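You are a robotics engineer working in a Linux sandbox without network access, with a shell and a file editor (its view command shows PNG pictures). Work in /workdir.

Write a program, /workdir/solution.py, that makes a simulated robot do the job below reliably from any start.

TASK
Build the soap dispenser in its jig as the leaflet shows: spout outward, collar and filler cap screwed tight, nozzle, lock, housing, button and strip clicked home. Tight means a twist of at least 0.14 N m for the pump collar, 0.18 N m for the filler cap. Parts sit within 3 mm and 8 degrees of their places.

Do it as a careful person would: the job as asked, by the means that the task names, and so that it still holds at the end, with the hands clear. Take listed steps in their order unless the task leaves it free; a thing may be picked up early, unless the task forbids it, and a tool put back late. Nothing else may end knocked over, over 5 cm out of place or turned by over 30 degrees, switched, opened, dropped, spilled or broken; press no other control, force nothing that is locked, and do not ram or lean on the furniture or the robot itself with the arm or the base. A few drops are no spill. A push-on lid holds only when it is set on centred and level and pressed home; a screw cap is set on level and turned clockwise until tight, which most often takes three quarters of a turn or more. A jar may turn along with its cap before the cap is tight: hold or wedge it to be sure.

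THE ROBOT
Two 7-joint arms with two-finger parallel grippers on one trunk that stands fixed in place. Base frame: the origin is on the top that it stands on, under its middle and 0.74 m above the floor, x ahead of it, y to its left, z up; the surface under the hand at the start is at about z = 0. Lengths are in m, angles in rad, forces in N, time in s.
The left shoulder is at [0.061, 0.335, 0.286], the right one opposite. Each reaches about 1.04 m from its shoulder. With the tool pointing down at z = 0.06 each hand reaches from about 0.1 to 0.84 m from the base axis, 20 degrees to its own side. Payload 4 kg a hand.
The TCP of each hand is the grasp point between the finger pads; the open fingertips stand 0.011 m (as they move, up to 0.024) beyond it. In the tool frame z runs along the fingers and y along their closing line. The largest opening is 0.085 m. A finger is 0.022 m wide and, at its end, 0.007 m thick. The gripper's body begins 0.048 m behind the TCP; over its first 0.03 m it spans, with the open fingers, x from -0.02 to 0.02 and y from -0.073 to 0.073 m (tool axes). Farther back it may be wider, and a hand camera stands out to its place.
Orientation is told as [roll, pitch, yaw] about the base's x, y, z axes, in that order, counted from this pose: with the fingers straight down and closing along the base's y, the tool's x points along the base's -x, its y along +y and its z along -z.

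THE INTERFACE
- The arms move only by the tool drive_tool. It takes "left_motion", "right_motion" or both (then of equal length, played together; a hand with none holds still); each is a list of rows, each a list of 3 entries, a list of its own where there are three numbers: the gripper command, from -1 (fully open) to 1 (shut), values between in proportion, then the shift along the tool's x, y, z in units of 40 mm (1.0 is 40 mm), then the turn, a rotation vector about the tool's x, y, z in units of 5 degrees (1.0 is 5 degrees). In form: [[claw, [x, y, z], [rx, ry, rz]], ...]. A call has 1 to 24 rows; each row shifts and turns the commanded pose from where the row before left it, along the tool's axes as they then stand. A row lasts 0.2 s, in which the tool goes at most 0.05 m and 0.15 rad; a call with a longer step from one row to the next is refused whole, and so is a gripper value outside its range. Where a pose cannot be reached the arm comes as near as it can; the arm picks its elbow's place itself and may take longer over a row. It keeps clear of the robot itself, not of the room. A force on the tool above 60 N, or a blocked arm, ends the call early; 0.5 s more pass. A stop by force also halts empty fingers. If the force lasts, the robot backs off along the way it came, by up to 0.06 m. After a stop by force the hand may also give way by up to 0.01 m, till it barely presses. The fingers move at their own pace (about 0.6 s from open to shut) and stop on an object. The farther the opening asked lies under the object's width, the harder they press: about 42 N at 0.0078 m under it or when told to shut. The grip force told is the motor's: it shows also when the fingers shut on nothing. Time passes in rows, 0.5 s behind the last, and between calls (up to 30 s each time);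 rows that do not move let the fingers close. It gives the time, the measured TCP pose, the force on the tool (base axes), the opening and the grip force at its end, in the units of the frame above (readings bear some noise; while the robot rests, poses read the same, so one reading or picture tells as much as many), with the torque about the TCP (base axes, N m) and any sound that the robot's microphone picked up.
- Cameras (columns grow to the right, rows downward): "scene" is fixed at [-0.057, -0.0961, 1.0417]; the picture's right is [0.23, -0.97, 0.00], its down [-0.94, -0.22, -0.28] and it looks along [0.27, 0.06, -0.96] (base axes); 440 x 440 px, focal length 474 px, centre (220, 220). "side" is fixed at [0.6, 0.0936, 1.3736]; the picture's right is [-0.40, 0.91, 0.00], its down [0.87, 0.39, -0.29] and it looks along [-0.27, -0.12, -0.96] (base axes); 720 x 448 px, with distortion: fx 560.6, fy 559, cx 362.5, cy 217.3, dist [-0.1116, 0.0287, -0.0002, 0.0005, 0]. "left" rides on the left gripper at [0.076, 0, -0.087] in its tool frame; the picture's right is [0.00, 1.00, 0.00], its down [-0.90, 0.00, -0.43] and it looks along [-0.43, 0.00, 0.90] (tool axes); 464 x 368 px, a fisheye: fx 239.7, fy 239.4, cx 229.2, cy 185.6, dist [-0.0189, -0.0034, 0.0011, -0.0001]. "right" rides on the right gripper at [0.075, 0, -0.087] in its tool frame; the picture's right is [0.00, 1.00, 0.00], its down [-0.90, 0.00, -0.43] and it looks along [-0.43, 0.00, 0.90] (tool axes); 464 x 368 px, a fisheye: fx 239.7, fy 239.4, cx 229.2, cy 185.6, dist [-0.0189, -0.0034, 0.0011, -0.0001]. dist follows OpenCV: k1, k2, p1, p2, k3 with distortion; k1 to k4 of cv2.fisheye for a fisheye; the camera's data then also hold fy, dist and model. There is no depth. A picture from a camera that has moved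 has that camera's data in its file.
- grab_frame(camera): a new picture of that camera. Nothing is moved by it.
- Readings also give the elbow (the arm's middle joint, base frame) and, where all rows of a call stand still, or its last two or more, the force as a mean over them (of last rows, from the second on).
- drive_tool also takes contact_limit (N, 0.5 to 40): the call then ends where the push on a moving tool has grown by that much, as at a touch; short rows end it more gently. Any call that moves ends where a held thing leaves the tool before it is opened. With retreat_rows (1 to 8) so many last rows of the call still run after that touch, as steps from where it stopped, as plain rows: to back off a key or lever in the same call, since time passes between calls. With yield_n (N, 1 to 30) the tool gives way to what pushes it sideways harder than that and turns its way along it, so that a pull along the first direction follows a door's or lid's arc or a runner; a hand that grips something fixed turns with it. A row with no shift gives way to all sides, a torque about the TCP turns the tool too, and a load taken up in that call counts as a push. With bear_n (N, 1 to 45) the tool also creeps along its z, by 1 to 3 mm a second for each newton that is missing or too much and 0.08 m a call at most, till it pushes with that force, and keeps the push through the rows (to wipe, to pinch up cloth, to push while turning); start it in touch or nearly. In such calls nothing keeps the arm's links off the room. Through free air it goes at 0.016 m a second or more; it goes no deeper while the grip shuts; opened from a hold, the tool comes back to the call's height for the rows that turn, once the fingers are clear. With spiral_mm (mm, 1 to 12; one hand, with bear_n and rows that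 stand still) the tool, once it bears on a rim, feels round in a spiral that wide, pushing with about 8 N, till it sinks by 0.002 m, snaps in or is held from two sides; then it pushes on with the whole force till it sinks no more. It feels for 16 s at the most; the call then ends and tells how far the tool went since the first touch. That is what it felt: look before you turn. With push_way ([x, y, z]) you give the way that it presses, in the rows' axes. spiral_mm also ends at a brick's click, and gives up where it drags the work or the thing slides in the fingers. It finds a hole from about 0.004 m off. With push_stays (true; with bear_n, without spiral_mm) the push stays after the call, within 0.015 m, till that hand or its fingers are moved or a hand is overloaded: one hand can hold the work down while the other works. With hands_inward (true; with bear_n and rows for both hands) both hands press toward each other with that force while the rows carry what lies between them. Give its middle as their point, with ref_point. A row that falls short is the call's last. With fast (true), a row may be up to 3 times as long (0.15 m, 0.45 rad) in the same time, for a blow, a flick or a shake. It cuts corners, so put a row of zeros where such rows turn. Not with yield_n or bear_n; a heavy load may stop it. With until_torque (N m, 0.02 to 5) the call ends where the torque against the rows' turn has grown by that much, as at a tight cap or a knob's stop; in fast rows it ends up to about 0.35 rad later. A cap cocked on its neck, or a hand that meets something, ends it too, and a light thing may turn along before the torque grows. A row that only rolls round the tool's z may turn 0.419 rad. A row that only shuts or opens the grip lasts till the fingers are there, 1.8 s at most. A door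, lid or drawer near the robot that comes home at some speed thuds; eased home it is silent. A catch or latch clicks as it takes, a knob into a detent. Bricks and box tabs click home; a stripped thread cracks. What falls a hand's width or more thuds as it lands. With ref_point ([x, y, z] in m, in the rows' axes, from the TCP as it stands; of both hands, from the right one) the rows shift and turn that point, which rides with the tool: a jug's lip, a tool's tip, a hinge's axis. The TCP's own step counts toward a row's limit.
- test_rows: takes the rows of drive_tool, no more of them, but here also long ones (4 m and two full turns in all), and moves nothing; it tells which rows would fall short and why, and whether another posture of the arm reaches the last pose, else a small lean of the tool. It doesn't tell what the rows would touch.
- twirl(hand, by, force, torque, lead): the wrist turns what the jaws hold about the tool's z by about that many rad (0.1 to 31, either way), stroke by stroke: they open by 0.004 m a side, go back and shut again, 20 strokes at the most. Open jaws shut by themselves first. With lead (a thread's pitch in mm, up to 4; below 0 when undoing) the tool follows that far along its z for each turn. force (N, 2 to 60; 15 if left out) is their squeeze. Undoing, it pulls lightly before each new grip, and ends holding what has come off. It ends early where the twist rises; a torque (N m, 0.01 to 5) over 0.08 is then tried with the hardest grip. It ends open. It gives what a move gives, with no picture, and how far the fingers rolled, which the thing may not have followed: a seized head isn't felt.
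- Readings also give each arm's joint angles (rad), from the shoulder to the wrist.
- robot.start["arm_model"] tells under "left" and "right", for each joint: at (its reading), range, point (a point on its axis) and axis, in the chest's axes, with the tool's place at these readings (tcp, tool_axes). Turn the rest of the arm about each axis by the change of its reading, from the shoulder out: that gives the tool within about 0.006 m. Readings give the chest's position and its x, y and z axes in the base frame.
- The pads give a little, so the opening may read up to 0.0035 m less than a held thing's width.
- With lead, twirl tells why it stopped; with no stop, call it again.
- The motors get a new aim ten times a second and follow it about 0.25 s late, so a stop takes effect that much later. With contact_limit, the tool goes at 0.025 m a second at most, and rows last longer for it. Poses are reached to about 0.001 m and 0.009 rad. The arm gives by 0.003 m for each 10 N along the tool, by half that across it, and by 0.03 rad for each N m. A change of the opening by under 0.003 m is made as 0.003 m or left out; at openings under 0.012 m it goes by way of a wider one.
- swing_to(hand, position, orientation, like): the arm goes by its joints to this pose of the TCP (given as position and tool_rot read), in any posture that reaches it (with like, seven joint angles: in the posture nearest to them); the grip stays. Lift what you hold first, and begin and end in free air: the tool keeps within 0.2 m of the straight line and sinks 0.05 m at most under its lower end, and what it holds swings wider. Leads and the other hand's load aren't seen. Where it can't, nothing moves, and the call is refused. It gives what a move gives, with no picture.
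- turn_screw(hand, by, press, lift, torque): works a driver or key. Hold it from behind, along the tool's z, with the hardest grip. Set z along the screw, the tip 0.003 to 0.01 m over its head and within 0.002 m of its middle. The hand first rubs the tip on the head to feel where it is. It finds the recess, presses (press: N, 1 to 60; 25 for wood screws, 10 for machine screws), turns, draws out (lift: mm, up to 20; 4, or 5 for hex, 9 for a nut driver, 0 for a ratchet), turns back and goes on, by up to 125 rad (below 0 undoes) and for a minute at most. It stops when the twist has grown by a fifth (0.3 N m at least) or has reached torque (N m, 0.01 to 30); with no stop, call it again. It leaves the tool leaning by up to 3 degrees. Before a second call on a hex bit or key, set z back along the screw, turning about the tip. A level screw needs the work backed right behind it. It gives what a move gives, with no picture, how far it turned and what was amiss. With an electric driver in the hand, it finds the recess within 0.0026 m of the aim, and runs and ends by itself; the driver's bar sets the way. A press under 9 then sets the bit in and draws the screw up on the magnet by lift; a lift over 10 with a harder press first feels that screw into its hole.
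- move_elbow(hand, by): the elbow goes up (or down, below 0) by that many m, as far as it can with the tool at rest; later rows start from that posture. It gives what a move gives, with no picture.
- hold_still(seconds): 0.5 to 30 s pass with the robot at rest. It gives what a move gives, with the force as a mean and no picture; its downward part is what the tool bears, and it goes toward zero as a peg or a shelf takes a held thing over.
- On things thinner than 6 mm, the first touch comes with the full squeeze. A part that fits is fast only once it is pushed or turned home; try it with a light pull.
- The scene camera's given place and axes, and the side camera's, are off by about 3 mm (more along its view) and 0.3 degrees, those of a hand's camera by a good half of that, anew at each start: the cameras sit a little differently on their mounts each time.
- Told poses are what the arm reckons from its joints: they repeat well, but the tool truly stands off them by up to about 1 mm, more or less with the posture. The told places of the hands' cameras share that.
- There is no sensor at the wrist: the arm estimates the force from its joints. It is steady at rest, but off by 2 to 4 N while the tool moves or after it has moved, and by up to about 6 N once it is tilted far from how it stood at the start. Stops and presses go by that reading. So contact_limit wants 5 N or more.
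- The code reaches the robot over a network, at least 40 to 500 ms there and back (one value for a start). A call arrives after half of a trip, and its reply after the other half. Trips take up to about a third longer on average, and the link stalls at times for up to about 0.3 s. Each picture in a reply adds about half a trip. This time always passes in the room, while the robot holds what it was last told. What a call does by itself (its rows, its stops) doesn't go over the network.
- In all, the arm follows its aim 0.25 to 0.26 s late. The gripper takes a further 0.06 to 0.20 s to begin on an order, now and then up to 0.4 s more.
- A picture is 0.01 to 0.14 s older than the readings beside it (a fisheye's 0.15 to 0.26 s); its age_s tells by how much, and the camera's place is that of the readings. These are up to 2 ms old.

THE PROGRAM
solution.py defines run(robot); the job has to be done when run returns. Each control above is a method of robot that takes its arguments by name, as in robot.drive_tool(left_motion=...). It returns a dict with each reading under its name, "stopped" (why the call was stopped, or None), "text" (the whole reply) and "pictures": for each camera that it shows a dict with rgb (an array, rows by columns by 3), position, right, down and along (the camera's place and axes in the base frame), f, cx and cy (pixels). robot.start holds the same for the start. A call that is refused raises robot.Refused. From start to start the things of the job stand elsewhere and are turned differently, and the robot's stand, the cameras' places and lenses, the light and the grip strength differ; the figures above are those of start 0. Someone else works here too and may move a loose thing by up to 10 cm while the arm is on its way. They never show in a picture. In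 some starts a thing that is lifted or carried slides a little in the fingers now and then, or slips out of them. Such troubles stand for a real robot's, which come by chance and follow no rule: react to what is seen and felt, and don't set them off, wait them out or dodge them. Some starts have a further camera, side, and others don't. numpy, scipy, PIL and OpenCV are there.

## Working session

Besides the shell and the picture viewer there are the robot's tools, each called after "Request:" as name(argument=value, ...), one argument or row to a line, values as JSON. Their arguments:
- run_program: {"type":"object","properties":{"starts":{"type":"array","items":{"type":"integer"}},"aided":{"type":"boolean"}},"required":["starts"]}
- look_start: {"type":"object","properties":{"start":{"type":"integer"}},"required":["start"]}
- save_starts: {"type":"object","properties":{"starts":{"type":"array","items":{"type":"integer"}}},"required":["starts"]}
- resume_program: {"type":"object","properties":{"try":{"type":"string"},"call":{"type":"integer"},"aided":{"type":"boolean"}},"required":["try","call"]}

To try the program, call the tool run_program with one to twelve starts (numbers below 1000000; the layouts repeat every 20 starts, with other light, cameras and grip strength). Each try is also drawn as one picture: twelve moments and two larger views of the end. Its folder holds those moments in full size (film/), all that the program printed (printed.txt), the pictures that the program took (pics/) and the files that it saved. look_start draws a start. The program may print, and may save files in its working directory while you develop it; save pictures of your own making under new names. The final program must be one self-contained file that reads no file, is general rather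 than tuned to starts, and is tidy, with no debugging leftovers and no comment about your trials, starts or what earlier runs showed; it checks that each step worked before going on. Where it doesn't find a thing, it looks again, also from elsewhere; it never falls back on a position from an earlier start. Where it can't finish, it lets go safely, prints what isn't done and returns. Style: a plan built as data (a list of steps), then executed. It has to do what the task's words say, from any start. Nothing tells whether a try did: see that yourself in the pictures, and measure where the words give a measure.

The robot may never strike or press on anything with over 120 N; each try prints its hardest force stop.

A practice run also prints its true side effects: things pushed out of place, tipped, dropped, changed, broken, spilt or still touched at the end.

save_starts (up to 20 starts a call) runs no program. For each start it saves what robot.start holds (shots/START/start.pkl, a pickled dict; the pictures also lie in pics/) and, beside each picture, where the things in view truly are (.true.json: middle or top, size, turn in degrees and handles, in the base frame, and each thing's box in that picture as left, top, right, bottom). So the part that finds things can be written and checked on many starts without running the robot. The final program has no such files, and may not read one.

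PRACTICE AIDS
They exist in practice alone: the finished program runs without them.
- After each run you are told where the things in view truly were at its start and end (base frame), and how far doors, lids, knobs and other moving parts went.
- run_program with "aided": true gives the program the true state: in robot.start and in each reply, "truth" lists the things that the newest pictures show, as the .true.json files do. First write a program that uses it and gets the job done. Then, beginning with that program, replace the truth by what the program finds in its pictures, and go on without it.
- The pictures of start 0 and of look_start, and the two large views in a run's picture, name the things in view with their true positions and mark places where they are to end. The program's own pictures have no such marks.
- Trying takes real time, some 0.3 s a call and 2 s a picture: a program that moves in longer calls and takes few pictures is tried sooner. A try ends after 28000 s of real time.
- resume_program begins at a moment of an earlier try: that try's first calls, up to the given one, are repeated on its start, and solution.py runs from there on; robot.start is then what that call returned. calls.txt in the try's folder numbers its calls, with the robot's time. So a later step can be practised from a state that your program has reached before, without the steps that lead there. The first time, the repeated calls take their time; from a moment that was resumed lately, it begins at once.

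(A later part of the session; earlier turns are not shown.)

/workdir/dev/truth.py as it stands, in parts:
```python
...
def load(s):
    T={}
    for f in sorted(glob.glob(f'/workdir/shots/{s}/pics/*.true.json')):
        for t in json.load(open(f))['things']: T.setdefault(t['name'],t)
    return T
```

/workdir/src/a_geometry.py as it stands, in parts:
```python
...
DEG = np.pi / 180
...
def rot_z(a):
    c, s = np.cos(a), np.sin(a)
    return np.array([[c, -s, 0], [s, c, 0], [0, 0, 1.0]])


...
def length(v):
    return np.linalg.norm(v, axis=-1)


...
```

```bash
cd /workdir && cat src/e_camera.py src/f_parts.py
```

```text
# ---------------------------------------------------------------- cameras and edge fitting

class View:
    """A picture of a hand's camera. Its mount is the correction of the camera's told place."""

    def __init__(self, picture, tool, opening, mount):
        self.image = picture["rgb"].astype(np.float32)
        self.told = Pose(picture["position"], np.stack([picture[k] for k in ("right", "down", "along")], 1))
        self.focal = np.array([picture["f"], picture["fy"]])
        self.centre = np.array([picture["cx"], picture["cy"]])
        self.bend = np.r_[np.array(picture["dist"])[::-1], 1.0]
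        self.size = np.array(self.image.shape[1::-1])
        self.tool, self.opening = tool, opening
        self.set_mount(mount)

    def set_mount(self, mount):
        self.pose = self.told @ mount
        hand = self.outline(finger_shape(self.opening), self.tool)
        lit = np.zeros_like(hand)
        cv2.circle(lit, tuple(self.centre.astype(int).tolist()), int(0.99 * self.focal[0]), 1, -1)
        self.open = cv2.erode(lit & ~hand, np.ones((5, 5), np.uint8), borderValue=0) > 0

    def lens(self, points):
        """Pixels of points that are given in the camera's frame."""
        aside = np.hypot(points[..., 0], points[..., 1]) + 1e-12
        angle = np.arctan2(aside, points[..., 2]).clip(0, 1.7)
        scale = angle * np.polyval(self.bend, angle ** 2) / aside
        return self.centre + self.focal * points[..., :2] * scale[..., None]

    def project(self, points):
        return self.lens(self.pose.inv()(points))

    def ground(self, pixels, height=0.0):
        """Where the rays through pixels meet a level plane."""
        flat = (np.asarray(pixels, float) - self.centre) / self.focal
        angle = bent = length(flat)
        for _ in range(4):
            angle = bent / np.polyval(self.bend, angle ** 2)
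        rays = np.concatenate([unit(flat) * np.sin(angle)[..., None], np.cos(angle)[..., None]], -1) @ self.pose.R.T
        return self.pose.p + rays * ((height - self.pose.p[2]) / np.minimum(rays[..., 2:], -0.02))

    def lookup(self, picture, pixels):
        column, row = np.moveaxis(np.clip(np.round(pixels), 0, self.size - 1).astype(int), -1, 0)
        return picture[row, column]

    def sees(self, points):
        return self.lookup(self.open, self.project(points))

    def outline(self, shape, pose):
        """The pixels that a shape covers."""
        mask = np.zeros(self.image.shape[:2], np.uint8)
        for hull in shape.hulls:
            if len(hull) == 8:
                hull = (hull[:, None, None] + np.linspace(0, 1, 6)[:, None] * (hull[None] - hull[:, None])[:, :, None])
            pixels = np.round(self.project(pose(hull.reshape(-1, 3))) * 8).astype(np.int32)
            cv2.fillConvexPoly(mask, cv2.convexHull(pixels), 1, cv2.LINE_8, 3)
        return mask

    def pixel_size(self, point):
        return length(point - self.pose.p) / self.focal[0]


class Tracing:
    """The edges that a group of shapes should show in one view, kept in the group's frame."""

    def __init__(self, view, frame, members, others=(), spacing=3.0):
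        self.view = view
        eye, found = view.pose.p, []
        placed = [(shape, frame @ pose) for shape, pose in members]
        for shape, pose in placed:
            points, ways = shape.edges(pose.inv()(eye), spacing * view.pixel_size(pose(shape.middle)))
            found.append((pose(points), ways @ pose.R.T))
        points, ways = np.vstack([f[0] for f in found]), np.vstack([f[1] for f in found])
        shown = view.sees(points)
        for shape, pose in placed + list(others):
            shown[shown] = ~shape.hides(pose.inv()(points[shown]), pose.inv()(eye))
        self.points, self.ways = frame.inv()(points[shown]), ways[shown] @ frame.R
        self.trust = np.ones(len(self.points))

    def contrast(self, seen_as, reach):
        """Each point's pixel, the edge's normal, and the contrast along it in steps of half a pixel."""
        pixels = self.view.lens(seen_as(self.points))
        along = unit(self.view.lens(seen_as(self.points + 1e-4 * self.ways)) - pixels)
        normal = along[:, ::-1] * [-1, 1]
        steps = np.arange(-2 * reach - 1, 2 * reach + 2)[None, :, None] / 2
        colours = sum(cv2.remap(self.view.image, (pixels[:, None] + steps * normal[:, None] + k * along[:, None])
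                                .astype(np.float32), None, cv2.INTER_CUBIC) for k in (-1, 0, 1)) / 3
        return pixels, normal, length(colours[:, 2:] - colours[:, :-2])

    def match(self, seen_as, reach):
        """The nearest clear edge for each point: its pixel, the normal, and a weight."""
        pixels, normal, contrast = self.contrast(seen_as, reach + 1)
        inner = contrast[:, 1:-1]
        offsets = np.arange(-2 * reach - 1, 2 * reach + 2) / 2
        merit = (inner >= contrast[:, 2:]) * (inner > contrast[:, :-2]) * inner / (1 + (1.5 * offsets / reach) ** 2)
        rows, best = np.arange(len(pixels)), merit.argmax(1)
        before, peak, after = (contrast[rows, best + k] for k in range(3))
        offset = offsets[best] + 0.5 * np.clip(0.5 * (before - after) / (before - 2 * peak + after - 1e-9), -1, 1)
        weight = (merit.max(1) > 0) * peak ** 2 / (peak ** 2 + EDGE_CONTRAST ** 2) * self.trust
        return pixels + offset[:, None] * normal, normal, weight


EDGE_CONTRAST = 10.0


@dataclass
class Fit:
    """The values found, their spread, and the share of the expected edges that the pictures bear out."""
    values: np.ndarray
    spread: np.ndarray
    support: float
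    count: int


def edge_slopes(tracing, seen_as, values, normal):
    """The pixels at these values, and how far each value moves them along the normals."""
    def pixels(v):
        return tracing.view.lens(seen_as(v)(tracing.points))

    here = pixels(values)
    return here, np.stack([((pixels(values + step) - here) * normal).sum(1) * 1e5
                           for step in np.eye(len(values)) * 1e-5], 1)


def search_edges(tracing, seen_as, spans):
    """The values, within their spans round zero, at which the most edges meet contrast."""
    zero = np.zeros(len(spans))
    _, slopes = edge_slopes(tracing, seen_as, zero, tracing.contrast(seen_as(zero), 0)[1])
    travel = np.percentile(abs(slopes), 90, axis=0) * spans
    reach = int(min(40, travel.sum() + 2))
    contrast = tracing.contrast(seen_as(zero), reach)[2]
    crest = np.maximum(contrast - 0.7 * cv2.blur(contrast, (11, 1)), 0)
    merit = crest / (crest + 0.6 * EDGE_CONTRAST) * tracing.trust[:, None]
    axes = [np.linspace(-span, span, 2 * int(min(pixels, 14)) + 1) if pixels >= 1 else [0.0]
            for span, pixels in zip(spans, travel)]
    trials = np.array(list(product(*axes)))
    some = np.arange(0, len(merit), 1 + len(merit) // 300)
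    columns = np.clip(np.round(2 * (reach + trials @ slopes[some].T)), 0, 4 * reach).astype(int)
    return trials[merit[some, columns].sum(1).argmax()]


def fit_edges(tracings, spreads, values, reaches=(2, 2, 1)):
    """Least squares for values that place each tracing in its camera's frame; they are expected near zero."""
    stiffness = np.diag((0.6 / np.array(spreads)) ** 2)
    for reach in reaches:
        matches = [tracing.match(seen_as(values), reach) for tracing, seen_as in tracings]
        misses, slopes = [], []
        for (tracing, seen_as), (target, normal, _) in zip(tracings, matches):
            pixels, slope = edge_slopes(tracing, seen_as, values, normal)
            misses.append(((target - pixels) * normal).sum(1))
            slopes.append(slope)
        miss, slope = np.concatenate(misses), np.vstack(slopes)
        strength, change = np.concatenate([m[2] for m in matches]), np.zeros(len(values))
        for width in (1.0, 0.7, 0.5, 0.5):
            weight = strength / (1 + ((miss - slope @ change) / (width * reach ** 0.5)) ** 2)
            firmness = slope.T @ (slope * weight[:, None]) + stiffness
            change = np.linalg.solve(firmness, slope.T @ (weight * miss) - stiffness @ values)
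        values = values + change
    met = strength * np.exp(-((miss - slope @ change) / 0.9) ** 2)
    return Fit(values, 0.6 * np.sqrt(np.diag(np.linalg.inv(firmness))),
               met.sum() / sum(t.trust.sum() for t, _ in tracings), len(miss))


# ---------------------------------------------------------------- the kit, in mm, each part on its own underside

BOARD = Shape(brick(56, 150, 0, 10), Solid([(34.7, 10), (39.7, 10), (39.7, 16), (34.7, 16)], box=(0, 92)),
              *[post(3.9, 10, 11.5, at=(46 * i, 140.4 * j, 0)) for i, j in CORNERS])
PLATE = Shape(brick(33, 125, 10, 14),
              Solid([(25.5, 14), (29.7, 14), (29.7, 37.4), (27.9, 37.4), (25.5, 33)], (0, -32.35, 0), (0, 37.6)),
              brick(25.5, 3, 14, 24, (0, -77, 0)),
              Solid([(17.4, 14), (26, 14), (26, 19.8), (23.2, 26.2), (19.25, 26.2), (17.4, 21.8)], (0, 70.3, 0), (0, 0)),
              Solid([(8.1, 14), (11.4, 14), (11.4, 26.6), (8.9, 26.6), (8.1, 24.5)], (0, -113.4, 0)),
              Solid([(0, 14), (3.8, 14), (3.8, 21.5), (3.1, 23), (0, 23)], (0, 112.8, 0)),
              Solid([(0, 14), (5.6, 14), (5.6, 21), (5.0, 22), (0, 22)], (0, 9.6, 0)))
SHAPES = {
    "tank seal": Shape(post(11.8, 0, 10, 6.2)),
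    "lock barrel": Shape(Solid([(0, 0), (7.9, 0), (7.9, 26), (9.9, 26), (9.9, 32), (2.7, 32), (2.7, 26), (0, 26)])),
    "soap nozzle": Shape(Solid([(4, 0), (7.4, 0), (7.4, 25), (0, 25), (0, 10), (4, 10)]),
                         post(3.6, 0, 19, at=(0, 0, 19), turn=rot_x(-np.pi / 2))),
    "pump body": Shape(brick(17.1, 17.1, 0, 27), post(12.4, 27, 39.5, 8.8)),
    "check valve": Shape(Solid([(0, 0), (8.4, 0), (8.4, 3), (4.1, 3), (4.1, 19.5), (0, 19.5)])),
    "pump spring": Shape(post(8, 0, 21, 6.2)),
    "blue piston": Shape(Solid([(0, 0), (8.4, 0), (8.4, 9.5), (4, 9.5), (4, 38), (0, 38)])),
    "pump collar": Shape(Solid([(13, 0), (16.9, 0), (16.9, 14), (4.5, 14), (4.5, 12), (13, 12)])),
    "pump housing": Shape(brick(29, 29, 0, 48), post(5.8, 47.8, 48.1)),
    "push button": Shape(Solid([(4.3, 0), (22, 0), (22, 13.5), (20.6, 15), (0, 15), (0, 10), (4.3, 10)])),
    "soap tank": Shape(brick(25.1, 62.7, 0, 39.5), post(13.5, 39.5, 55.5, 9.3, at=(0, -41.5, 0)),
                       post(2.6, 39.5, 44.5, at=(0, 0, 0)), post(2.6, 39.5, 44.5, at=(0, 45.3, 0))),
    "front strip": Shape(brick(14, 36, 0, 11)),
    "filler sieve": Shape(Solid([(0, 0), (8.7, 0), (8.7, 14), (12.5, 14), (12.5, 21), (7.7, 21), (7, 3), (0, 3)])),
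    "filler cap": Shape(Solid([(14.5, 0), (18.1, 0), (18.1, 18), (0, 18), (0, 15), (14.5, 15)])),
}
```

```bash
cd /workdir && cat dev/aid.py dev/lib6.py dev/t18.py dev/vis.py dev/refine.py dev/truth.py dev/sheet.py dev/cam.py; cat /tmp/mock.py; ls runs runs/016*
```

```text
import json, time
LOG=open('log.txt','a')
def log(*a):
    print(*[np.round(x,4) if isinstance(x,np.ndarray) else (round(x,4) if isinstance(x,float) else x) for x in a],file=LOG,flush=True)
def extra(reply):
    return ' | '.join(l for l in reply['text'].split('\n') if not l.startswith(('t:','left_','right_','chest','left joints','right joints')))
class Aid:
    def __init__(s,robot):
        s.rig=Rig(robot); s.robot=robot; s.T={}; s.see(robot.start); s.arms=s.rig.arms; s.n=0
        orig=s.rig.call
        def call(control,**k):
            r=orig(control,**k); s.see(r); e=extra(r)
            if e: log('   >',control,r.get('t'),e)
            return r
        s.rig.call=call
    def see(s,r):
        for t in r.get('truth',[]): s.T[t['name']]=t
    def snap(s,h):
        g=s.robot.grab_frame(camera=h); s.see(g); return g['pictures'][h]
    def room(s,skip=(),hand=None):
        B=list(ROBOT_BLOCKS); J=s.J
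        for n,t in s.T.items():
            if n in skip: continue
            c=np.array(t['centre']); h=np.array(t['size'])/2
            if n=='leaflet':
                P=Pose(c*[1,1,0],rot_z((t['yaw']+90)*DEG))@Pose([-0.097,0,0],rot_y(-56*DEG))@Pose([0.16,0,-0.05])
                B.append(Block(P,(0.165,0.212,0.052)))
            elif t['tilt']>45: B.append(Block(Pose(c),(0.02,0.02,0.01),0.02))
            else: B.append(Block(Pose(c,rot_z(t['yaw']*DEG)),h,h[1] if abs(h[0]-h[1])<0.003 and n not in('pump body','pump housing') else 0))
        B+=[upright_block((J[0]-.056,J[0]+.056),(J[1]-.15,J[1]+.15),(0,0.016)),upright_block((-1,2),(J[1]+0.61,2),(0,2)),upright_block((J[0]+0.375,2),(-2,2),(0,2))]
        if hand: B+=arm_blocks(other_hand(hand),s.arms[other_hand(hand)].joints)
        return Room(B)
    def travel(s,h,pose,q,z=0.13):
        a=s.arms[h]
        if a.aim.p[2]<z-0.01: a.go(a.aim.raised(z-a.aim.p[2]))
        a.swing(pose,q)
    def park(s,h):
        P=Pose([0.36,SIDES[h]*0.36,0.45],pointing_down(SIDES[h]*1.57)); s.travel(h,P,inverse(h,P,0))
def tr(s,*ns):
    for n in ns:
        t=s.T[n]; log('   T',n,np.round((np.array(t['centre'])-s.J)*1000),t['yaw'],t['tilt'])
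def park(s,h):
    P=Pose([0.36,SIDES[h]*0.38,0.485],pointing_down(SIDES[h]*1.57)); s.travel(h,P,inverse(h,P,0))
def use(s,h):
    o=other_hand(h)
    if s.arms[o].aim.p[2]<0.47: park(s,o)
    return s.arms[h]
def clear(room,P,op):
    F,B=hand_shape(op); return min(room.gap(P(F)),room.gap(P(B)))
def bestof(s,h,poses,op,skip,check=True):
    room=s.room(skip); best=None
    for P in poses:
        po=room.posture(h,[P.raised(0.1),P])
        if po is None: continue
        sc=(min(clear(room,P,op),0.02) if check else 0.02)-abs(po[1][6])*0.001
        if best is None or sc>best[0]: best=(sc,P,po[1])
    return best
np.set_printoptions(suppress=True)
def st(a,tag): log('  ',tag,np.round((a.pose.p-a.J)*1000,1),np.round(np.array(a.reading('tool_rot'))/DEG,1),'F',np.round(a.force,1),'Tq',np.round(a.reading('ft_torque'),3),'w',a.width)
def stand(s,n,ayaw,G,sg,w,tilt):
    # G grip point in the world, sg its height when standing
    op=w+0.016; opts=[]
    for h in SIDES:
        for L in (55,45,35):
            for cam in (1,-1):
                g=np.array([-cam*0.0067,0,tip_depth(w)-0.0043])
                R=pointing_down(ayaw+(cam<0)*np.pi,cam*L*DEG); b=bestof(s,h,[Pose(G-R@g,R)],op,(n,))
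                if b is None: continue
                spots=[s.J+[x,y,sg] for x in (-0.12,-0.04,0.04,0.12) for y in (-0.24,-0.2,0,0.1,0.2,0.24)]
                room=s.room((n,)); spots=[p for p in spots if room.gap(p[None]*[1,1,0.2])>0.035]
                Rs=[pointing_down(y*DEG,-cam*(90-tilt-L)*DEG) for y in range(0,360,30)]
                c=bestof(s,h,[Pose(p-R@g,R) for p in spots for R in Rs],op,(n,))
                if c: opts.append((min(b[0],c[0]),h,L,cam,b,c,g))
    sc,h,L,cam,b,c,g=max(opts,key=lambda o:o[0]); log(n,'stand',sc,h,L,cam,c[1](g)); a=use(s,h)
    s.travel(h,b[1].raised(0.1),b[2]); a.jaws(op); s.snap(h); a.go(b[1].raised(0.01)); a.go(b[1],0.004); s.snap(h); a.jaws(w-0.003); st(a,'grip'); a.go(b[1].raised(0.1)); s.snap(h); tr(s,n)
    s.travel(h,c[1].raised(0.1),c[2]); a.go(c[1].raised(0.006)); s.snap(h); tr(s,n); a.line(c[1].raised(0.0003),0.002); st(a,'down'); a.jaws(op); a.go(c[1].raised(0.1),0.015); s.snap(h); tr(s,n)
def pick(s,n,w,z,yaws,pyaws,seat,off=(0,0),grip=0):
    t=s.T[n]; c=np.array(t['centre'])+[*off,0]; op=min(w+0.02,0.085); H=z+tip_depth(w); opts=[]
    for h in SIDES:
        for yaw in yaws:
            b=bestof(s,h,[Pose([c[0],c[1],H],pointing_down(yaw*DEG))],op,(n,))
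            if b is None: continue
            d=bestof(s,h,[Pose(s.J+np.array(seat)*MM+UP*H,pointing_down(y*DEG)) for y in pyaws(yaw)],op,(n,),False)
            if d: opts.append((b[0]+d[0]+SIDES[h]*(c[1]-0.03)*0.01,h,b,d))
    sc,h,b,d=max(opts,key=lambda o:o[0]); a=use(s,h); log('==',n,h,b[0],b[1].yaw/DEG,d[1].yaw/DEG)
    s.travel(h,b[1].raised(0.1),b[2]); a.jaws(op); a.go(b[1].raised(0.04)); s.snap(h); a.go(b[1],0.015); a.jaws(grip); st(a,'grip'); a.go(b[1].raised(0.13))
    s.travel(h,d[1].raised(0.13),d[2]); return a,d[1]
def settle(s,a,n,P,top,low,spiral=True):
    a.go(P.raised((top+25)*MM)); s.snap(a.hand); a.go(P.raised((top+3)*MM),0.01); s.snap(a.hand); tr(s,n,'back plate'); st(a,'hover')
    stop=a.line(P.raised(low*MM),0.0012,contact_limit=6); st(a,'in %.1f'%((a.pose.p[2]-P.p[2])/MM))
    if spiral and a.pose.p[2]-P.p[2]>(low+4)*MM:
        a.drive(a.idle_rows(2),bear_n=12,spiral_mm=4); a.aim=a.pose; st(a,'spiral %.1f'%((a.pose.p[2]-P.p[2])/MM))
def bear(s,a,P,F,n=10):
    a.drive(a.idle_rows(n),bear_n=F); a.aim=a.pose; st(a,'bear%d %.1f'%(F,(a.pose.p[2]-P.p[2])/MM))
def leave(s,a,n,op):
    a.jaws(op); st(a,'open'); a.go(a.aim.raised(0.04),0.01); s.snap(a.hand); tr(s,n,'back plate')
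ANY=range(0,360,15)
def push(s,a,n,P,top,low,Fmax,step=2):
    a.go(P.raised((top+25)*MM)); s.snap(a.hand); a.go(P.raised((top+3)*MM),0.01); s.snap(a.hand); tr(s,n); st(a,'hover'); F0=a.force; out=[]
    for z in np.arange(top+1,low-0.1,-step):
        r=a.drive(a.rows(a.aim,P.raised(z*MM),0.001)); a.aim=P.raised(z*MM); F=a.force-F0
        out.append('%.0f:%.1f(%.0f,%.0f,%.0f)'%(z,(a.pose.p[2]-P.p[2])/MM,*F))
        if 'snap' in r['text'] or F[2]>Fmax: break
    log('   ',' '.join(out)); st(a,'end'); s.snap(a.hand); tr(s,n)
def leave(s,a,n,op):
    if a.pose.p[2]-a.aim.p[2]>0.002: a.drive(a.rows(a.aim,a.aim.raised(a.pose.p[2]-a.aim.p[2]-0.001),0.004)); a.aim=a.pose
    a.jaws(op); a.line(a.aim.raised(0.04),0.01); a.aim=a.pose; s.snap(a.hand); tr(s,n,'back plate')
def begin(robot):
    s=Aid(robot); s.J=np.array([0.366,0.03,0]); s.T={**T18,**s.T}
    for h in SIDES: s.arms[h].J=s.J
    return s
across=lambda y:(90,-90)
T18={'pump body': {'name': 'pump body', 'centre': [0.306, 0.286, 0.02], 'size': [0.034, 0.034, 0.04], 'yaw': -110.0, 'tilt': 0, 'foot_top_z': [0.0, 0.04], 'box': [218, 16, 247, 44]}, 'check valve': {'name': 'check valve', 'centre': [0.481, -0.001, 0.011], 'size': [0.017, 0.017, 0.021], 'yaw': 130.0, 'tilt': 0, 'foot_top_z': [0.0, 0.021], 'box': [80, 134, 90, 143]}, 'pump spring': {'name': 'pump spring', 'centre': [0.354, 0.336, 0.011], 'size': [0.017, 0.016, 0.021], 'yaw': -2.0, 'tilt': 0, 'foot_top_z': [0.0, 0.021], 'box': [256, 53, 268, 64]}, 'blue piston': {'name': 'blue piston', 'centre': [0.462, 0.203, 0.02], 'size': [0.017, 0.017, 0.039], 'yaw': 175.0, 'tilt': 0, 'foot_top_z': [0.0, 0.039], 'box': [177, 117, 188, 128]}, 'tank seal': {'name': 'tank seal', 'centre': [0.153, -0.068, 0.005], 'size': [0.024, 0.023, 0.01], 'yaw': -175.0, 'tilt': 0, 'foot_top_z':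 [0.0, 0.01], 'box': [46, -16, 67, 5]}, 'soap tank': {'name': 'soap tank', 'centre': [0.487, -0.277, 0.028], 'size': [0.125, 0.05, 0.056], 'yaw': -101.0, 'tilt': 0, 'foot_top_z': [0.0, 0.056], 'box': [-16, 133, 27, 171]}, 'filler sieve': {'name': 'filler sieve', 'centre': [0.483, 0.098, 0.011], 'size': [0.025, 0.024, 0.021], 'yaw': -90.0, 'tilt': 0, 'foot_top_z': [0.0, 0.021], 'box': [118, 131, 134, 146]}, 'pump collar': {'name': 'pump collar', 'centre': [0.253, 0.215, 0.007], 'size': [0.034, 0.032, 0.014], 'yaw': 91.0, 'tilt': 0, 'foot_top_z': [0.0, 0.014], 'box': [175, -7, 199, 15]}, 'soap nozzle': {'name': 'soap nozzle', 'centre': [0.395, 0.231, 0.006], 'size': [0.026, 0.015, 0.025], 'yaw': -176.0, 'tilt': 90, 'foot_top_z': [-0.004, 0.017], 'box': [188, 75, 205, 91]}, 'lock barrel': {'name': 'lock barrel', 'centre': [0.258, -0.067, 0.009], 'size': [0.02, 0.02, 0.032], 'yaw': -112.0, 'tilt': 86, 'foot_top_z': [-0.002, 0.02], 'box': [41, 28, 64, 49]}, 'pump housing': {'name': 'pump housing', 'centre': [0.494, 0.34, 0.024], 'size': [0.058, 0.058, 0.048], 'yaw': -171.0, 'tilt': 0, 'foot_top_z': [0.0, 0.049], 'box': [243, 121, 285, 166]}, 'push button': {'name': 'push button', 'centre': [0.19, -0.009, 0.008], 'size': [0.044, 0.044, 0.015], 'yaw': 147.0, 'tilt': 0, 'foot_top_z': [0.0, 0.015], 'box': [59, -17, 94, 17]}, 'filler cap': {'name': 'filler cap', 'centre': [0.174, -0.221, 0.009], 'size': [0.036, 0.036, 0.018], 'yaw': -47.0, 'tilt': 0, 'foot_top_z': [0.0, 0.018], 'box': [-3, 9, 25, 42]}, 'front strip': {'name': 'front strip', 'centre': [0.484, -0.133, 0.006], 'size': [0.072, 0.028, 0.011], 'yaw': -34.0, 'tilt': 0, 'foot_top_z': [0.0, 0.011], 'box': [34, 126, 51, 162]}, 'back plate': {'name': 'back plate', 'centre': [0.366, 0.03, 0.024], 'size': [0.25, 0.066, 0.027],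 'yaw': -90.0, 'tilt': 0, 'foot_top_z': [0.01, 0.037], 'box': [35, 50, 157, 109]}, 'leaflet': {'name': 'leaflet', 'centre': [0.642, 0.058, 0.133], 'size': [0.42, 0.193, 0.265], 'yaw': -89.0, 'tilt': 0, 'foot_top_z': [0.0, 0.265], 'box': [-11, 164, 224, 350]}}
import glob,json,os,sys
sys.path.insert(0,'/workdir/dev')
for _f in sorted(glob.glob('/workdir/src/*.py')): exec(compile(open(_f).read(),_f,'exec'))
from cam import loadpic,save,grid
np.set_printoptions(suppress=True,precision=2,linewidth=170)
def nominal(hand):
    d=loadpic(f'/workdir/shots/18/pics/000_{hand}.png'); import pickle; st=pickle.load(open('/workdir/shots/18/start.pkl','rb'))
    tool=Pose(st[hand+'_position'],Rotation.from_euler('xyz',st[hand+'_tool_rot']).as_matrix()@DOWN_FRAME)
    return tool.inv()@Pose(d['position'],np.stack([d[k] for k in('right','down','along')],1))
NOM={h:nominal(h) for h in SIDES}
def pic(run,n): return glob.glob('/workdir/runs/%03d*/pics/%03d_[lr]*.png'%(run,n))[0]
def view(f,opening=0.085,mount=None):
    d=loadpic(f); h='left' if 'left' in f[-10:] else 'right'
    told=Pose(d['position'],np.stack([d[k] for k in('right','down','along')],1))
    v=View(d,told@NOM[h].inv(),opening,(mount or {}).get(h,Pose())); v.hand=h; v.name=f.split('/')[-3][:3]+'/'+f.split('/')[-1][:-4]; return v
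def draw(v,pix,k=3,crop=None,col=None):
    im=cv2.resize((255*(v.image/255)**0.8).astype(np.uint8),None,fx=k,fy=k,interpolation=cv2.INTER_CUBIC)
    m=cv2.resize(v.open.astype(np.uint8),None,fx=k,fy=k,interpolation=cv2.INTER_NEAREST); im[cv2.morphologyEx(m,cv2.MORPH_GRADIENT,np.ones((2,2),np.uint8))>0]=(0,200,255)
    for j,u in enumerate(pix): cv2.circle(im,(int(round((u[0]+.5)*k-.5)),int(round((u[1]+.5)*k-.5))),1,(255,0,0) if col is None else col[j],-1)
    if crop is not None:
        c,r=crop; im=cv2.getRectSubPix(im,(int(2*r*k),int(2*r*k)),(float(int(c[0]*k)),float(int(c[1]*k))))
    cv2.putText(im,getattr(v,'name',''),(4,12),0,0.45,(255,255,0)); return im
def twist(x): return Pose(x[:3],rot_about(x[3:6]))
def level(P,x): return Pose(P.p+[x[0],x[1],0],rot_z(x[2])@P.R)
exec(open('/workdir/dev/vis.py').read()); import pickle,time
from truth import load
M={h:Pose(*v) for h,v in pickle.load(open('/workdir/dev/m18.pkl','rb')).items()}
def derivs(shape,P,extra=()):
    names=[];D=[]
    own=np.full(len(P),-1); best=np.full(len(P),9.); info=[]
    for k,s in enumerate(shape.solids):
        Q=s.pose.inv()(P)
        if s.box is None: r=np.hypot(Q[:,0],Q[:,1]); out=unit(Q*[1,1,0])
        else:
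            e=abs(Q[:,:2])-s.box; r=e.max(1); out=np.c_[np.sign(Q[:,:2])*(e>r[:,None]-1e-5),0*r]
        rz=np.c_[r,Q[:,2]]; A=s.section; B=np.roll(A,-1,0); t=np.clip(((rz[:,None]-A)*(B-A)).sum(2)/((B-A)**2).sum(1),0,1)
        d=length(A+t[...,None]*(B-A)-rz[:,None]); j=d.argmin(1); dm=d.min(1); t=t[np.arange(len(P)),j]
        W=np.zeros((len(P),len(A))); W[np.arange(len(P)),j]+=1-t; W[np.arange(len(P)),(j+1)%len(A)]+=t
        m=dm<=best+1e-7; own[m]=k; best[m]=dm[m]; info.append((W,out@s.pose.R.T,Q))
    for k,s in enumerate(shape.solids):
        W,out,Q=info[k]; m=(own==k)[:,None]
        for v in sorted(set(s.section[:,0])-{0}): names.append('%d r%.2f'%(k,v/MM)); D.append(m*W[:,s.section[:,0]==v].sum(1)[:,None]*out)
        for v in sorted(set(s.section[:,1])): names.append('%d z%.2f'%(k,v/MM)); D.append(m*W[:,s.section[:,1]==v].sum(1)[:,None]*s.pose.R[:,2])
        if k and (s.pose.p.any() or 'at' in extra):
            ax=2 if s.pose.R[2,2]<.5 else 1; names.append('%d at%.2f'%(k,s.pose.p[ax]/MM)); D.append(m*np.eye(3)[ax])
        if s.box is not None and s.box[1]>0: names.append('%d box%.2f'%(k,s.box[1]/MM)); D.append(m*np.sign(Q[:,1:2])*(abs(out[:,1:2])>.5)*[0,1,0])
    return names,np.stack(D,1)
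def refine(shape,obs,fixed=(),others=lambda P:(),zs=0.0006,show=True,yawspan=0.0):
    items=[]
    for v,P in obs:
        t=Tracing(v,P,[(shape,Pose())],others(P),1.5)
        if len(t.points)<20: continue
        f=lambda x: v.pose.inv()@level(P,x)
        x=search_edges(t,f,np.array([.003,.003,yawspan])); r=fit_edges([(t,f)],[.003,.003,yawspan+1e-6],x); P=level(P,r.values)
        t=Tracing(v,P,[(shape,Pose())],others(P),1.5); names,D=derivs(shape,t.points); items.append([v,P,t,D,t.points.copy(),r.support])
    n=len(names); m=len(items); x=np.zeros(n+4*m); pr=np.r_[[1e-7 if k in fixed else .001 for k in names],[.003,.003,yawspan+1e-6,zs]*m]
    for reach in (2,2,1,1,1):
        H=np.diag((0.6/pr)**2); g=-H@x; sup=[]
        for k,(v,P,t,D,P0,_) in enumerate(items):
            t.points=P0+np.einsum('pnk,n->pk',D,x[:n]); y=x[n+4*k:n+4*k+4]; f=lambda y: v.pose.inv()@level(P,y).raised(y[3])
            tg,nr,w=t.match(f(y),reach); px,Jy=edge_slopes(t,f,y,nr); e=((tg-px)*nr).sum(1)
            Jd=np.stack([((v.lens(f(y)(t.points+1e-5*D[:,i]))-px)*nr).sum(1)*1e5 for i in range(n)],1)
            Jf=np.zeros((len(e),len(x))); Jf[:,:n]=Jd; Jf[:,n+4*k:n+4*k+4]=Jy; sup.append(np.mean(w*np.exp(-(e/.9)**2))); w=w/(1+(e/(0.6*reach))**2)
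            H+=Jf.T@(Jf*w[:,None]); g+=Jf.T@(w*e)
        x+=np.linalg.solve(H,g)
    sd=0.6*np.sqrt(np.diag(np.linalg.inv(H)))
    print('  '+'; '.join('%s%+.2f(%.2f)'%(a,b/MM,c/MM) for a,b,c in zip(names,x,sd) if a not in fixed)); print('   sup',np.array(sup),'dz',x[n+3::4]/MM)
    ims=[]
    for k,(v,P,t,D,P0,_) in enumerate(items):
        y=x[n+4*k:n+4*k+4]; Q=level(P,y).raised(y[3]); px=v.project(Q(t.points)); r=max(np.ptp(px,axis=0).max()*0.65,12); kk=150/r
        ims.append(cv2.resize(draw(v,px[::2],kk,((px.max(0)+px.min(0))/2,r)),(300,300)))
    return ims,[level(it[1],x[n+4*k:]).raised(x[n+4*k+3]) for k,it in enumerate(items)]
def allviews(runs):
    return [view(f,0.07,M) for r in runs for f in sorted(glob.glob('/workdir/runs/%03d*/pics/*_[lr]*.png'%r))]
import json,glob
def load(s):
    T={}
    for f in sorted(glob.glob(f'/workdir/shots/{s}/pics/*.true.json')):
        for t in json.load(open(f))['things']: T.setdefault(t['name'],t)
    return T
import sys,glob; sys.path.insert(0,'/workdir/dev')
from cam import *
run=glob.glob('/workdir/runs/%s*'%sys.argv[1])[0]; ids=sys.argv[2:]
fs=[f for f in sorted(glob.glob(run+'/pics/*.png')) if not ids or int(f.split('/')[-1].split('_')[0]) in map(int,ids)]
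ims=[]
for f in fs:
    if 'left' not in f[-10:] and 'right' not in f[-10:]: continue
    im=cv2.resize(cv2.imread(f)[120:320,129:329,::-1],None,fx=2,fy=2,interpolation=cv2.INTER_CUBIC); im=(255*(im/255.)**0.75).astype(np.uint8)
    cv2.putText(im,f.split('/')[-1][:-4],(5,15),0,0.5,(255,255,0)); ims.append(im)
save('/workdir/pics/t.png',grid(ims,min(4,len(ims))))
import numpy as np, cv2, json
def loadpic(path):
    d=json.load(open(path[:-4]+'.json')); d['rgb']=cv2.imread(path)[:,:,::-1].copy()
    for k in ('position','right','down','along','dist'):
        if k in d: d[k]=np.array(d[k],float)
    return d
def project(c,P):
    P=np.asarray(P,float)-c['position']
    x,y,z=P@c['right'],P@c['down'],P@c['along']
    if c.get('model')=='fisheye':
        r=np.hypot(x,y)+1e-12; t=np.arctan2(r,z); k=c['dist']
        td=t*(1+k[0]*t**2+k[1]*t**4+k[2]*t**6+k[3]*t**8)
        u,v=x/r*td,y/r*td
    else:
        u,v=x/z,y/z
        if 'dist' in c:
            k1,k2,p1,p2,k3=c['dist']; r2=u*u+v*v; f=1+k1*r2+k2*r2**2+k3*r2**3
            u,v=u*f+2*p1*u*v+p2*(r2+2*u*u), v*f+p1*(r2+2*v*v)+2*p2*u*v
    return np.stack([c['cx']+c['f']*u,c['cy']+c.get('fy',c['f'])*v],-1)
def rect(c,o,ex,ey,w,h,res):
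    X,Y=np.meshgrid((np.arange(w)-w/2+.5)*res,(np.arange(h)-h/2+.5)*res)
    P=np.asarray(o)+X[...,None]*np.asarray(ex)+Y[...,None]*np.asarray(ey)
    uv=project(c,P).astype(np.float32)
    return cv2.remap(c['rgb'],uv[...,0],uv[...,1],cv2.INTER_CUBIC)
def save(path,rgb): cv2.imwrite(path,np.ascontiguousarray(rgb[:,:,::-1]))
def grid(ims,n):
    ims=list(ims); ims+=[ims[0]*0]*(-len(ims)%n)
    return np.vstack([np.hstack(ims[i:i+n]) for i in range(0,len(ims),n)])
def ruled(im,res,step=0.01,col=(255,255,0)):
    im=im.copy(); h,w=im.shape[:2]
    for k in range(-40,41):
        x=int(round(w/2-.5+k*step/res)); y=int(round(h/2-.5+k*step/res))
        if 0<=x<w: cv2.line(im,(x,0),(x,10),col,1); cv2.putText(im,str(int(round(k*step*1000))),(x-10,22),0,0.35,col)
        if 0<=y<h: cv2.line(im,(0,y),(10,y),col,1); cv2.putText(im,str(int(round(k*step*1000))),(12,y+4),0,0.35,col)
        for j in range(-40,41):
            y=int(round(h/2-.5+j*step/res))
            if 0<=x<w and 0<=y<h: im[y,x]=col
    return im
import pickle,runpy,os,sys,numpy as np
from scipy.spatial.transform import Rotation as Ro
os.makedirs('/tmp/mk',exist_ok=True); os.chdir('/tmp/mk'); open('log.txt','w')
class R:
    class Refused(Exception): pass
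    def __init__(s):
        s.start=pickle.load(open('/workdir/shots/18/start.pkl','rb')); s.r=dict(s.start); s.r['text']=''; s.r['stopped']=None
        sys.path.insert(0,'/workdir/dev'); from truth import load; s.start['truth']=list(load(18).values())
    def swing_to(s,hand,position,orientation,like):
        s.r[hand+'_position']=position; s.r[hand+'_tool_rot']=orientation; s.r[hand+'_joint angles']=like; return s.r
    def drive_tool(s,**k):
        D=np.diag([-1,1,-1.])
        for h in ('left','right'):
            for c,d,t in k.get(h+'_motion',[]):
                M=Ro.from_euler('xyz',s.r[h+'_tool_rot']).as_matrix()@D
                s.r[h+'_position']=np.array(s.r[h+'_position'])+M@d*0.04; s.r[h+'_tool_rot']=Ro.from_matrix(M@Ro.from_rotvec(np.array(t)*np.pi/36).as_matrix()@D).as_euler('xyz')
        return s.r
    def grab_frame(s,camera): return {'pictures':{camera:None}}
    def twirl(s,**k): return s.r
    def hold_still(s,**k): return s.r
runpy.run_path('/workdir/solution.py')['run'](R())
runs:
002_start0
003_start0
004_start0
005_start1
006_start18
007_start18
008_start18
009_start18
010_start18
011_start18
012_start18
013_start18
014_start18
015_start18
016_start18
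017_start18

runs/016_start18:
calls.txt
film
film.png
log.txt
pics
printed.txt
solution.py
```

View /workdir/start0/pics/000_scene.png

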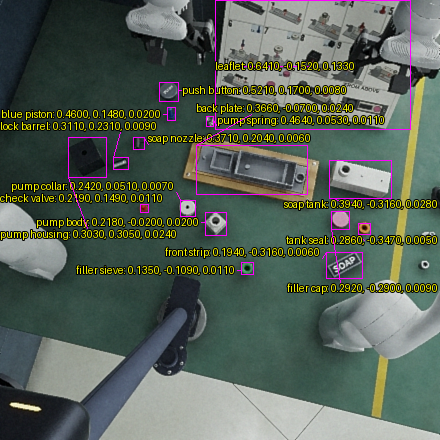

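View /workdir/start0/pics/000_right.png

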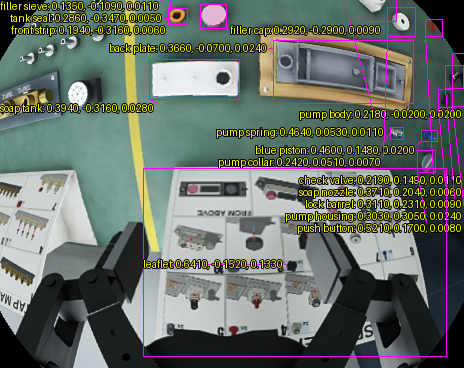

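```bash
cd /workdir && grep -h " T " runs/015*/log.txt runs/016*/log.txt | grep -v plate | awk '{print}' | tail -32; cat > /tmp/gaps.py <<'E'
exec(open('/workdir/dev/vis.py').read())
from truth import load
for s in range(20):
    T=load(s); out=[]
    def foot(t):
        c=np.array(t['centre'][:2]); h=np.array(t['size'][:2])/2
        if t['tilt']>45: h=np.array([0.013,0.016])
        if abs(h[0]-h[1])<0.002 and t['name'] not in('pump body','pump housing'):
            a=np.linspace(0,6.28,40); return c+h[0]*np.c_[np.cos(a),np.sin(a)]
        if t['name']=='back plate': h=np.array([.15,.056])
        u=np.linspace(-1,1,60); P=np.r_[np.c_[u,u*0+1],np.c_[u,u*0-1],np.c_[u*0+1,u],np.c_[u*0-1,u]]*h
        return c+P@rot_z(t['yaw']*DEG)[:2,:2].T
    F={n:foot(t) for n,t in T.items()}
    for a in F:
        for b in F:
            if a<b: out.append((length(F[a][:,None]-F[b][None]).min(),a,b))
    out.sort(); L=T['leaflet']; J=T['back plate']['centre']
    print(s,len(T),J[:2],'leaf',np.round(np.array(L['centre'][:2])-J[:2],3),L['yaw'],[(int(d*1000),a.split()[-1],b.split()[-1]) for d,a,b in out[:3]])
E
python3 /tmp/gaps.py
```

```text
   T pump collar [ 0. 70. 50.] 77.0 0
   T pump body [ 0. 70. 34.] -179.0 0
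   T pump collar [ 0. 70. 50.] 77.0 0
   T pump housing [ 0. 70. 65.] 90.0 0
   T pump housing [ 0. 70. 38.] 90.0 0
   T pump housing [ 0. 70. 38.] 90.0 0
   T push button [ 0. 70. 94.] 163.0 0
   T push button [ 1. 71. 79.] 163.0 0
   T push button [ 1. 71. 80.] 163.0 0
   T blue piston [ 1. 71. 63.] 167.0 0
   T soap tank [  0. -33.  69.] -90.0 0
   T soap tank [  1. -32.  52.] -90.0 0
   T soap tank [  0. -33.  52.] -90.0 0
   T front strip [  0. -11.  80.] 90.0 0
   T front strip [  1. -10.  69.] 90.0 0
   T front strip [  1. -10.  70.] 90.0 0
   T soap tank [  1. -33.  52.] -90.0 0
   T filler sieve [  1. -74.  93.] -169.0 0
   T filler sieve [  1. -75.  77.] -169.0 0
   T filler sieve [  1. -75.  77.] -169.0 0
   T filler cap [  1. -73. 100.] -62.0 0
   T filler cap [  1. -74.  87.] -62.0 0
   T filler cap [  1. -73.  82.] -29.0 0
   T soap tank [  1. -32.  52.] -90.0 0
   T filler sieve [  2. -73.  77.] -168.0 0
   T filler cap [  1. -73.  81.] 109.0 0
   T soap tank [  0. -32.  52.] -89.0 0
   T filler sieve [  1. -73.  77.] -167.0 0
   T filler cap [  0. -73.  81.] 106.0 0
   T soap tank [  0. -32.  52.] -91.0 0
   T filler cap [  1. -73.  81.] 109.0 0
0 16 [0.366, -0.07] leaf [ 0.28 -0.08] -90.0 [(20, 'barrel', 'housing'), (26, 'barrel', 'nozzle'), (27, 'cap', 'seal')]
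1 16 [0.416, -0.02] leaf [0.28 0.03] -92.0 [(19, 'plate', 'strip'), (23, 'body', 'nozzle'), (29, 'leaflet', 'button')]Traceback (most recent call last):
  File "/tmp/gaps.py", line 17, in <module>
    out.sort(); L=T['leaflet']; J=T['back plate']['centre']
                                  ~^^^^^^^^^^^^^^
KeyError: 'back plate'
```

```bash
cd /workdir && sed -i "s/    out.sort(); L=/    if 'back plate' not in T or 'leaflet' not in T: print(s,'missing',len(T)); continue\n    out.sort(); L=/" /tmp/gaps.py && python3 /tmp/gaps.py; head -c 900 shots/2/pics/000_scene.true.json; ls shots/2/pics; cat runs/016*/printed.txt | tail -20
```

```text
0 16 [0.366, -0.07] leaf [ 0.28 -0.08] -90.0 [(20, 'barrel', 'housing'), (26, 'barrel', 'nozzle'), (27, 'cap', 'seal')]
1 16 [0.416, -0.02] leaf [0.28 0.03] -92.0 [(19, 'plate', 'strip'), (23, 'body', 'nozzle'), (29, 'leaflet', 'button')]
2 missing 16
3 missing 16
4 16 [0.416, 0.08] leaf [ 0.28 -0.02] -89.0 [(16, 'leaflet', 'housing'), (20, 'plate', 'spring'), (32, 'sieve', 'barrel')]
5 16 [0.266, 0.03] leaf [ 0.21 -0.11] -103.0 [(15, 'barrel', 'spring'), (22, 'collar', 'seal'), (26, 'plate', 'nozzle')]
6 missing 16
7 missing 16
8 missing 16
9 missing 16
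10 16 [0.416, 0.03] leaf [0.25 0.07] -90.0 [(0, 'plate', 'sieve'), (15, 'leaflet', 'housing'), (20, 'strip', 'leaflet')]
11 16 [0.416, -0.02] leaf [0.27 0.05] -91.0 [(22, 'cap', 'leaflet'), (22, 'sieve', 'strip'), (24, 'plate', 'barrel')]
12 16 [0.366, 0.13] leaf [0.27 0.02] -89.0 [(17, 'plate', 'body'), (19, 'collar', 'nozzle'), (28, 'plate', 'piston')]
13 16 [0.416, 0.08] leaf [0.27 0.02] -90.0 [(1, 'plate', 'barrel'), (23, 'barrel', 'seal'), (23, 'plate', 'nozzle')]
14 missing 16
15 16 [0.366, 0.08] leaf [ 0.28 -0.02] -90.0 [(9, 'plate', 'tank'), (16, 'plate', 'strip'), (28, 'plate', 'piston')]
16 missing 16
17 missing 16
18 16 [0.366, 0.03] leaf [0.28 0.03] -89.0 [(24, 'plate', 'strip'), (27, 'strip', 'leaflet'), (32, 'plate', 'barrel')]
19 missing 16
{"time_s": 0.0, "things": [{"name": "pump body", "centre": [0.094, 0.029, 0.02], "size": [0.034, 0.034, 0.04], "yaw": -169.0, "tilt": 0, "foot_top_z": [0.0, 0.04], "box": [88, 229, 111, 255]}, {"name": "check valve", "centre": [0.167, 0.164, 0.011], "size": [0.017, 0.017, 0.021], "yaw": 108.0, "tilt": 0, "foot_top_z": [0.0, 0.021], "box": [154, 216, 162, 228]}, {"name": "pump spring", "centre": [0.367, 0.208, 0.011], "size": [0.017, 0.016, 0.021], "yaw": -35.0, "tilt": 0, "foot_top_z": [0.0, 0.021], "box": [255, 214, 263, 226]}, {"name": "blue piston", "centre": [0.237, -0.165, 0.02], "size": [0.017, 0.017, 0.039], "yaw": -79.0, "tilt": 0, "foot_top_z": [0.0, 0.039], "box": [141, 289, 153, 315]}, {"name": "tank seal", "centre": [0.437, -0.21, 0.005], "size": [0.024, 0.023, 0.01], "yaw": 117.0, "tilt": 0, "foot_top_z": [0.0, 0.01], "box": [270, 331, 288, 347]}, {"name": "soap tank", "cent000_left.json
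000_left.png
000_left.true.json
000_right.json
000_right.png
000_right.true.json
000_scene.json
000_scene.png
000_scene.true.json
000_side.json
000_side.png
000_side.true.json
```

```bash
cd /workdir && python3 - <<'E'
import sys; sys.path.insert(0,'dev')
from truth import load
base=set(load(18))
for s in range(20):
    T=load(s); print(s,set(T)-base,base-set(T))
for s in (10,13):
    for n,t in load(s).items():
        if n in('back plate','filler sieve','lock barrel'): print(s,t)
E
```

```text
0 set() set()
1 set() set()
2 {'pressure gauge'} {'back plate'}
3 {'pressure gauge'} {'back plate'}
4 set() set()
5 set() set()
6 {'pressure gauge'} {'back plate'}
7 {'pressure gauge'} {'leaflet'}
8 {'pressure gauge'} {'back plate'}
9 {'pressure gauge'} {'back plate'}
10 set() set()
11 set() set()
12 set() set()
13 set() set()
14 {'pressure gauge'} {'leaflet'}
15 set() set()
16 {'pressure gauge', 'hose tail'} {'back plate', 'leaflet'}
17 {'pressure gauge'} {'leaflet'}
18 set() set()
19 {'pressure gauge'} {'back plate'}
10 {'name': 'filler sieve', 'centre': [0.35, -0.01, 0.011], 'size': [0.025, 0.024, 0.021], 'yaw': 11.0, 'tilt': 0, 'foot_top_z': [0.0, 0.021], 'box': [11, 72, 28, 92]}
10 {'name': 'lock barrel', 'centre': [0.289, 0.149, 0.009], 'size': [0.02, 0.02, 0.032], 'yaw': 95.0, 'tilt': 86, 'foot_top_z': [-0.002, 0.02], 'box': [64, 21, 89, 40]}
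10 {'name': 'back plate', 'centre': [0.416, 0.03, 0.024], 'size': [0.25, 0.066, 0.027], 'yaw': -90.0, 'tilt': 0, 'foot_top_z': [0.01, 0.037], 'box': [-7, 79, 89, 137]}
13 {'name': 'filler sieve', 'centre': [0.262, 0.072, 0.011], 'size': [0.025, 0.024, 0.021], 'yaw': 43.0, 'tilt': 0, 'foot_top_z': [0.0, 0.021], 'box': [132, 36, 150, 53]}
13 {'name': 'lock barrel', 'centre': [0.349, 0.019, 0.009], 'size': [0.02, 0.02, 0.032], 'yaw': 80.0, 'tilt': 86, 'foot_top_z': [-0.002, 0.02], 'box': [106, 89, 127, 105]}
13 {'name': 'back plate', 'centre': [0.416, 0.08, 0.024], 'size': [0.25, 0.066, 0.027], 'yaw': -90.0, 'tilt': 0, 'foot_top_z': [0.01, 0.037], 'box': [85, 110, 223, 156]}
```

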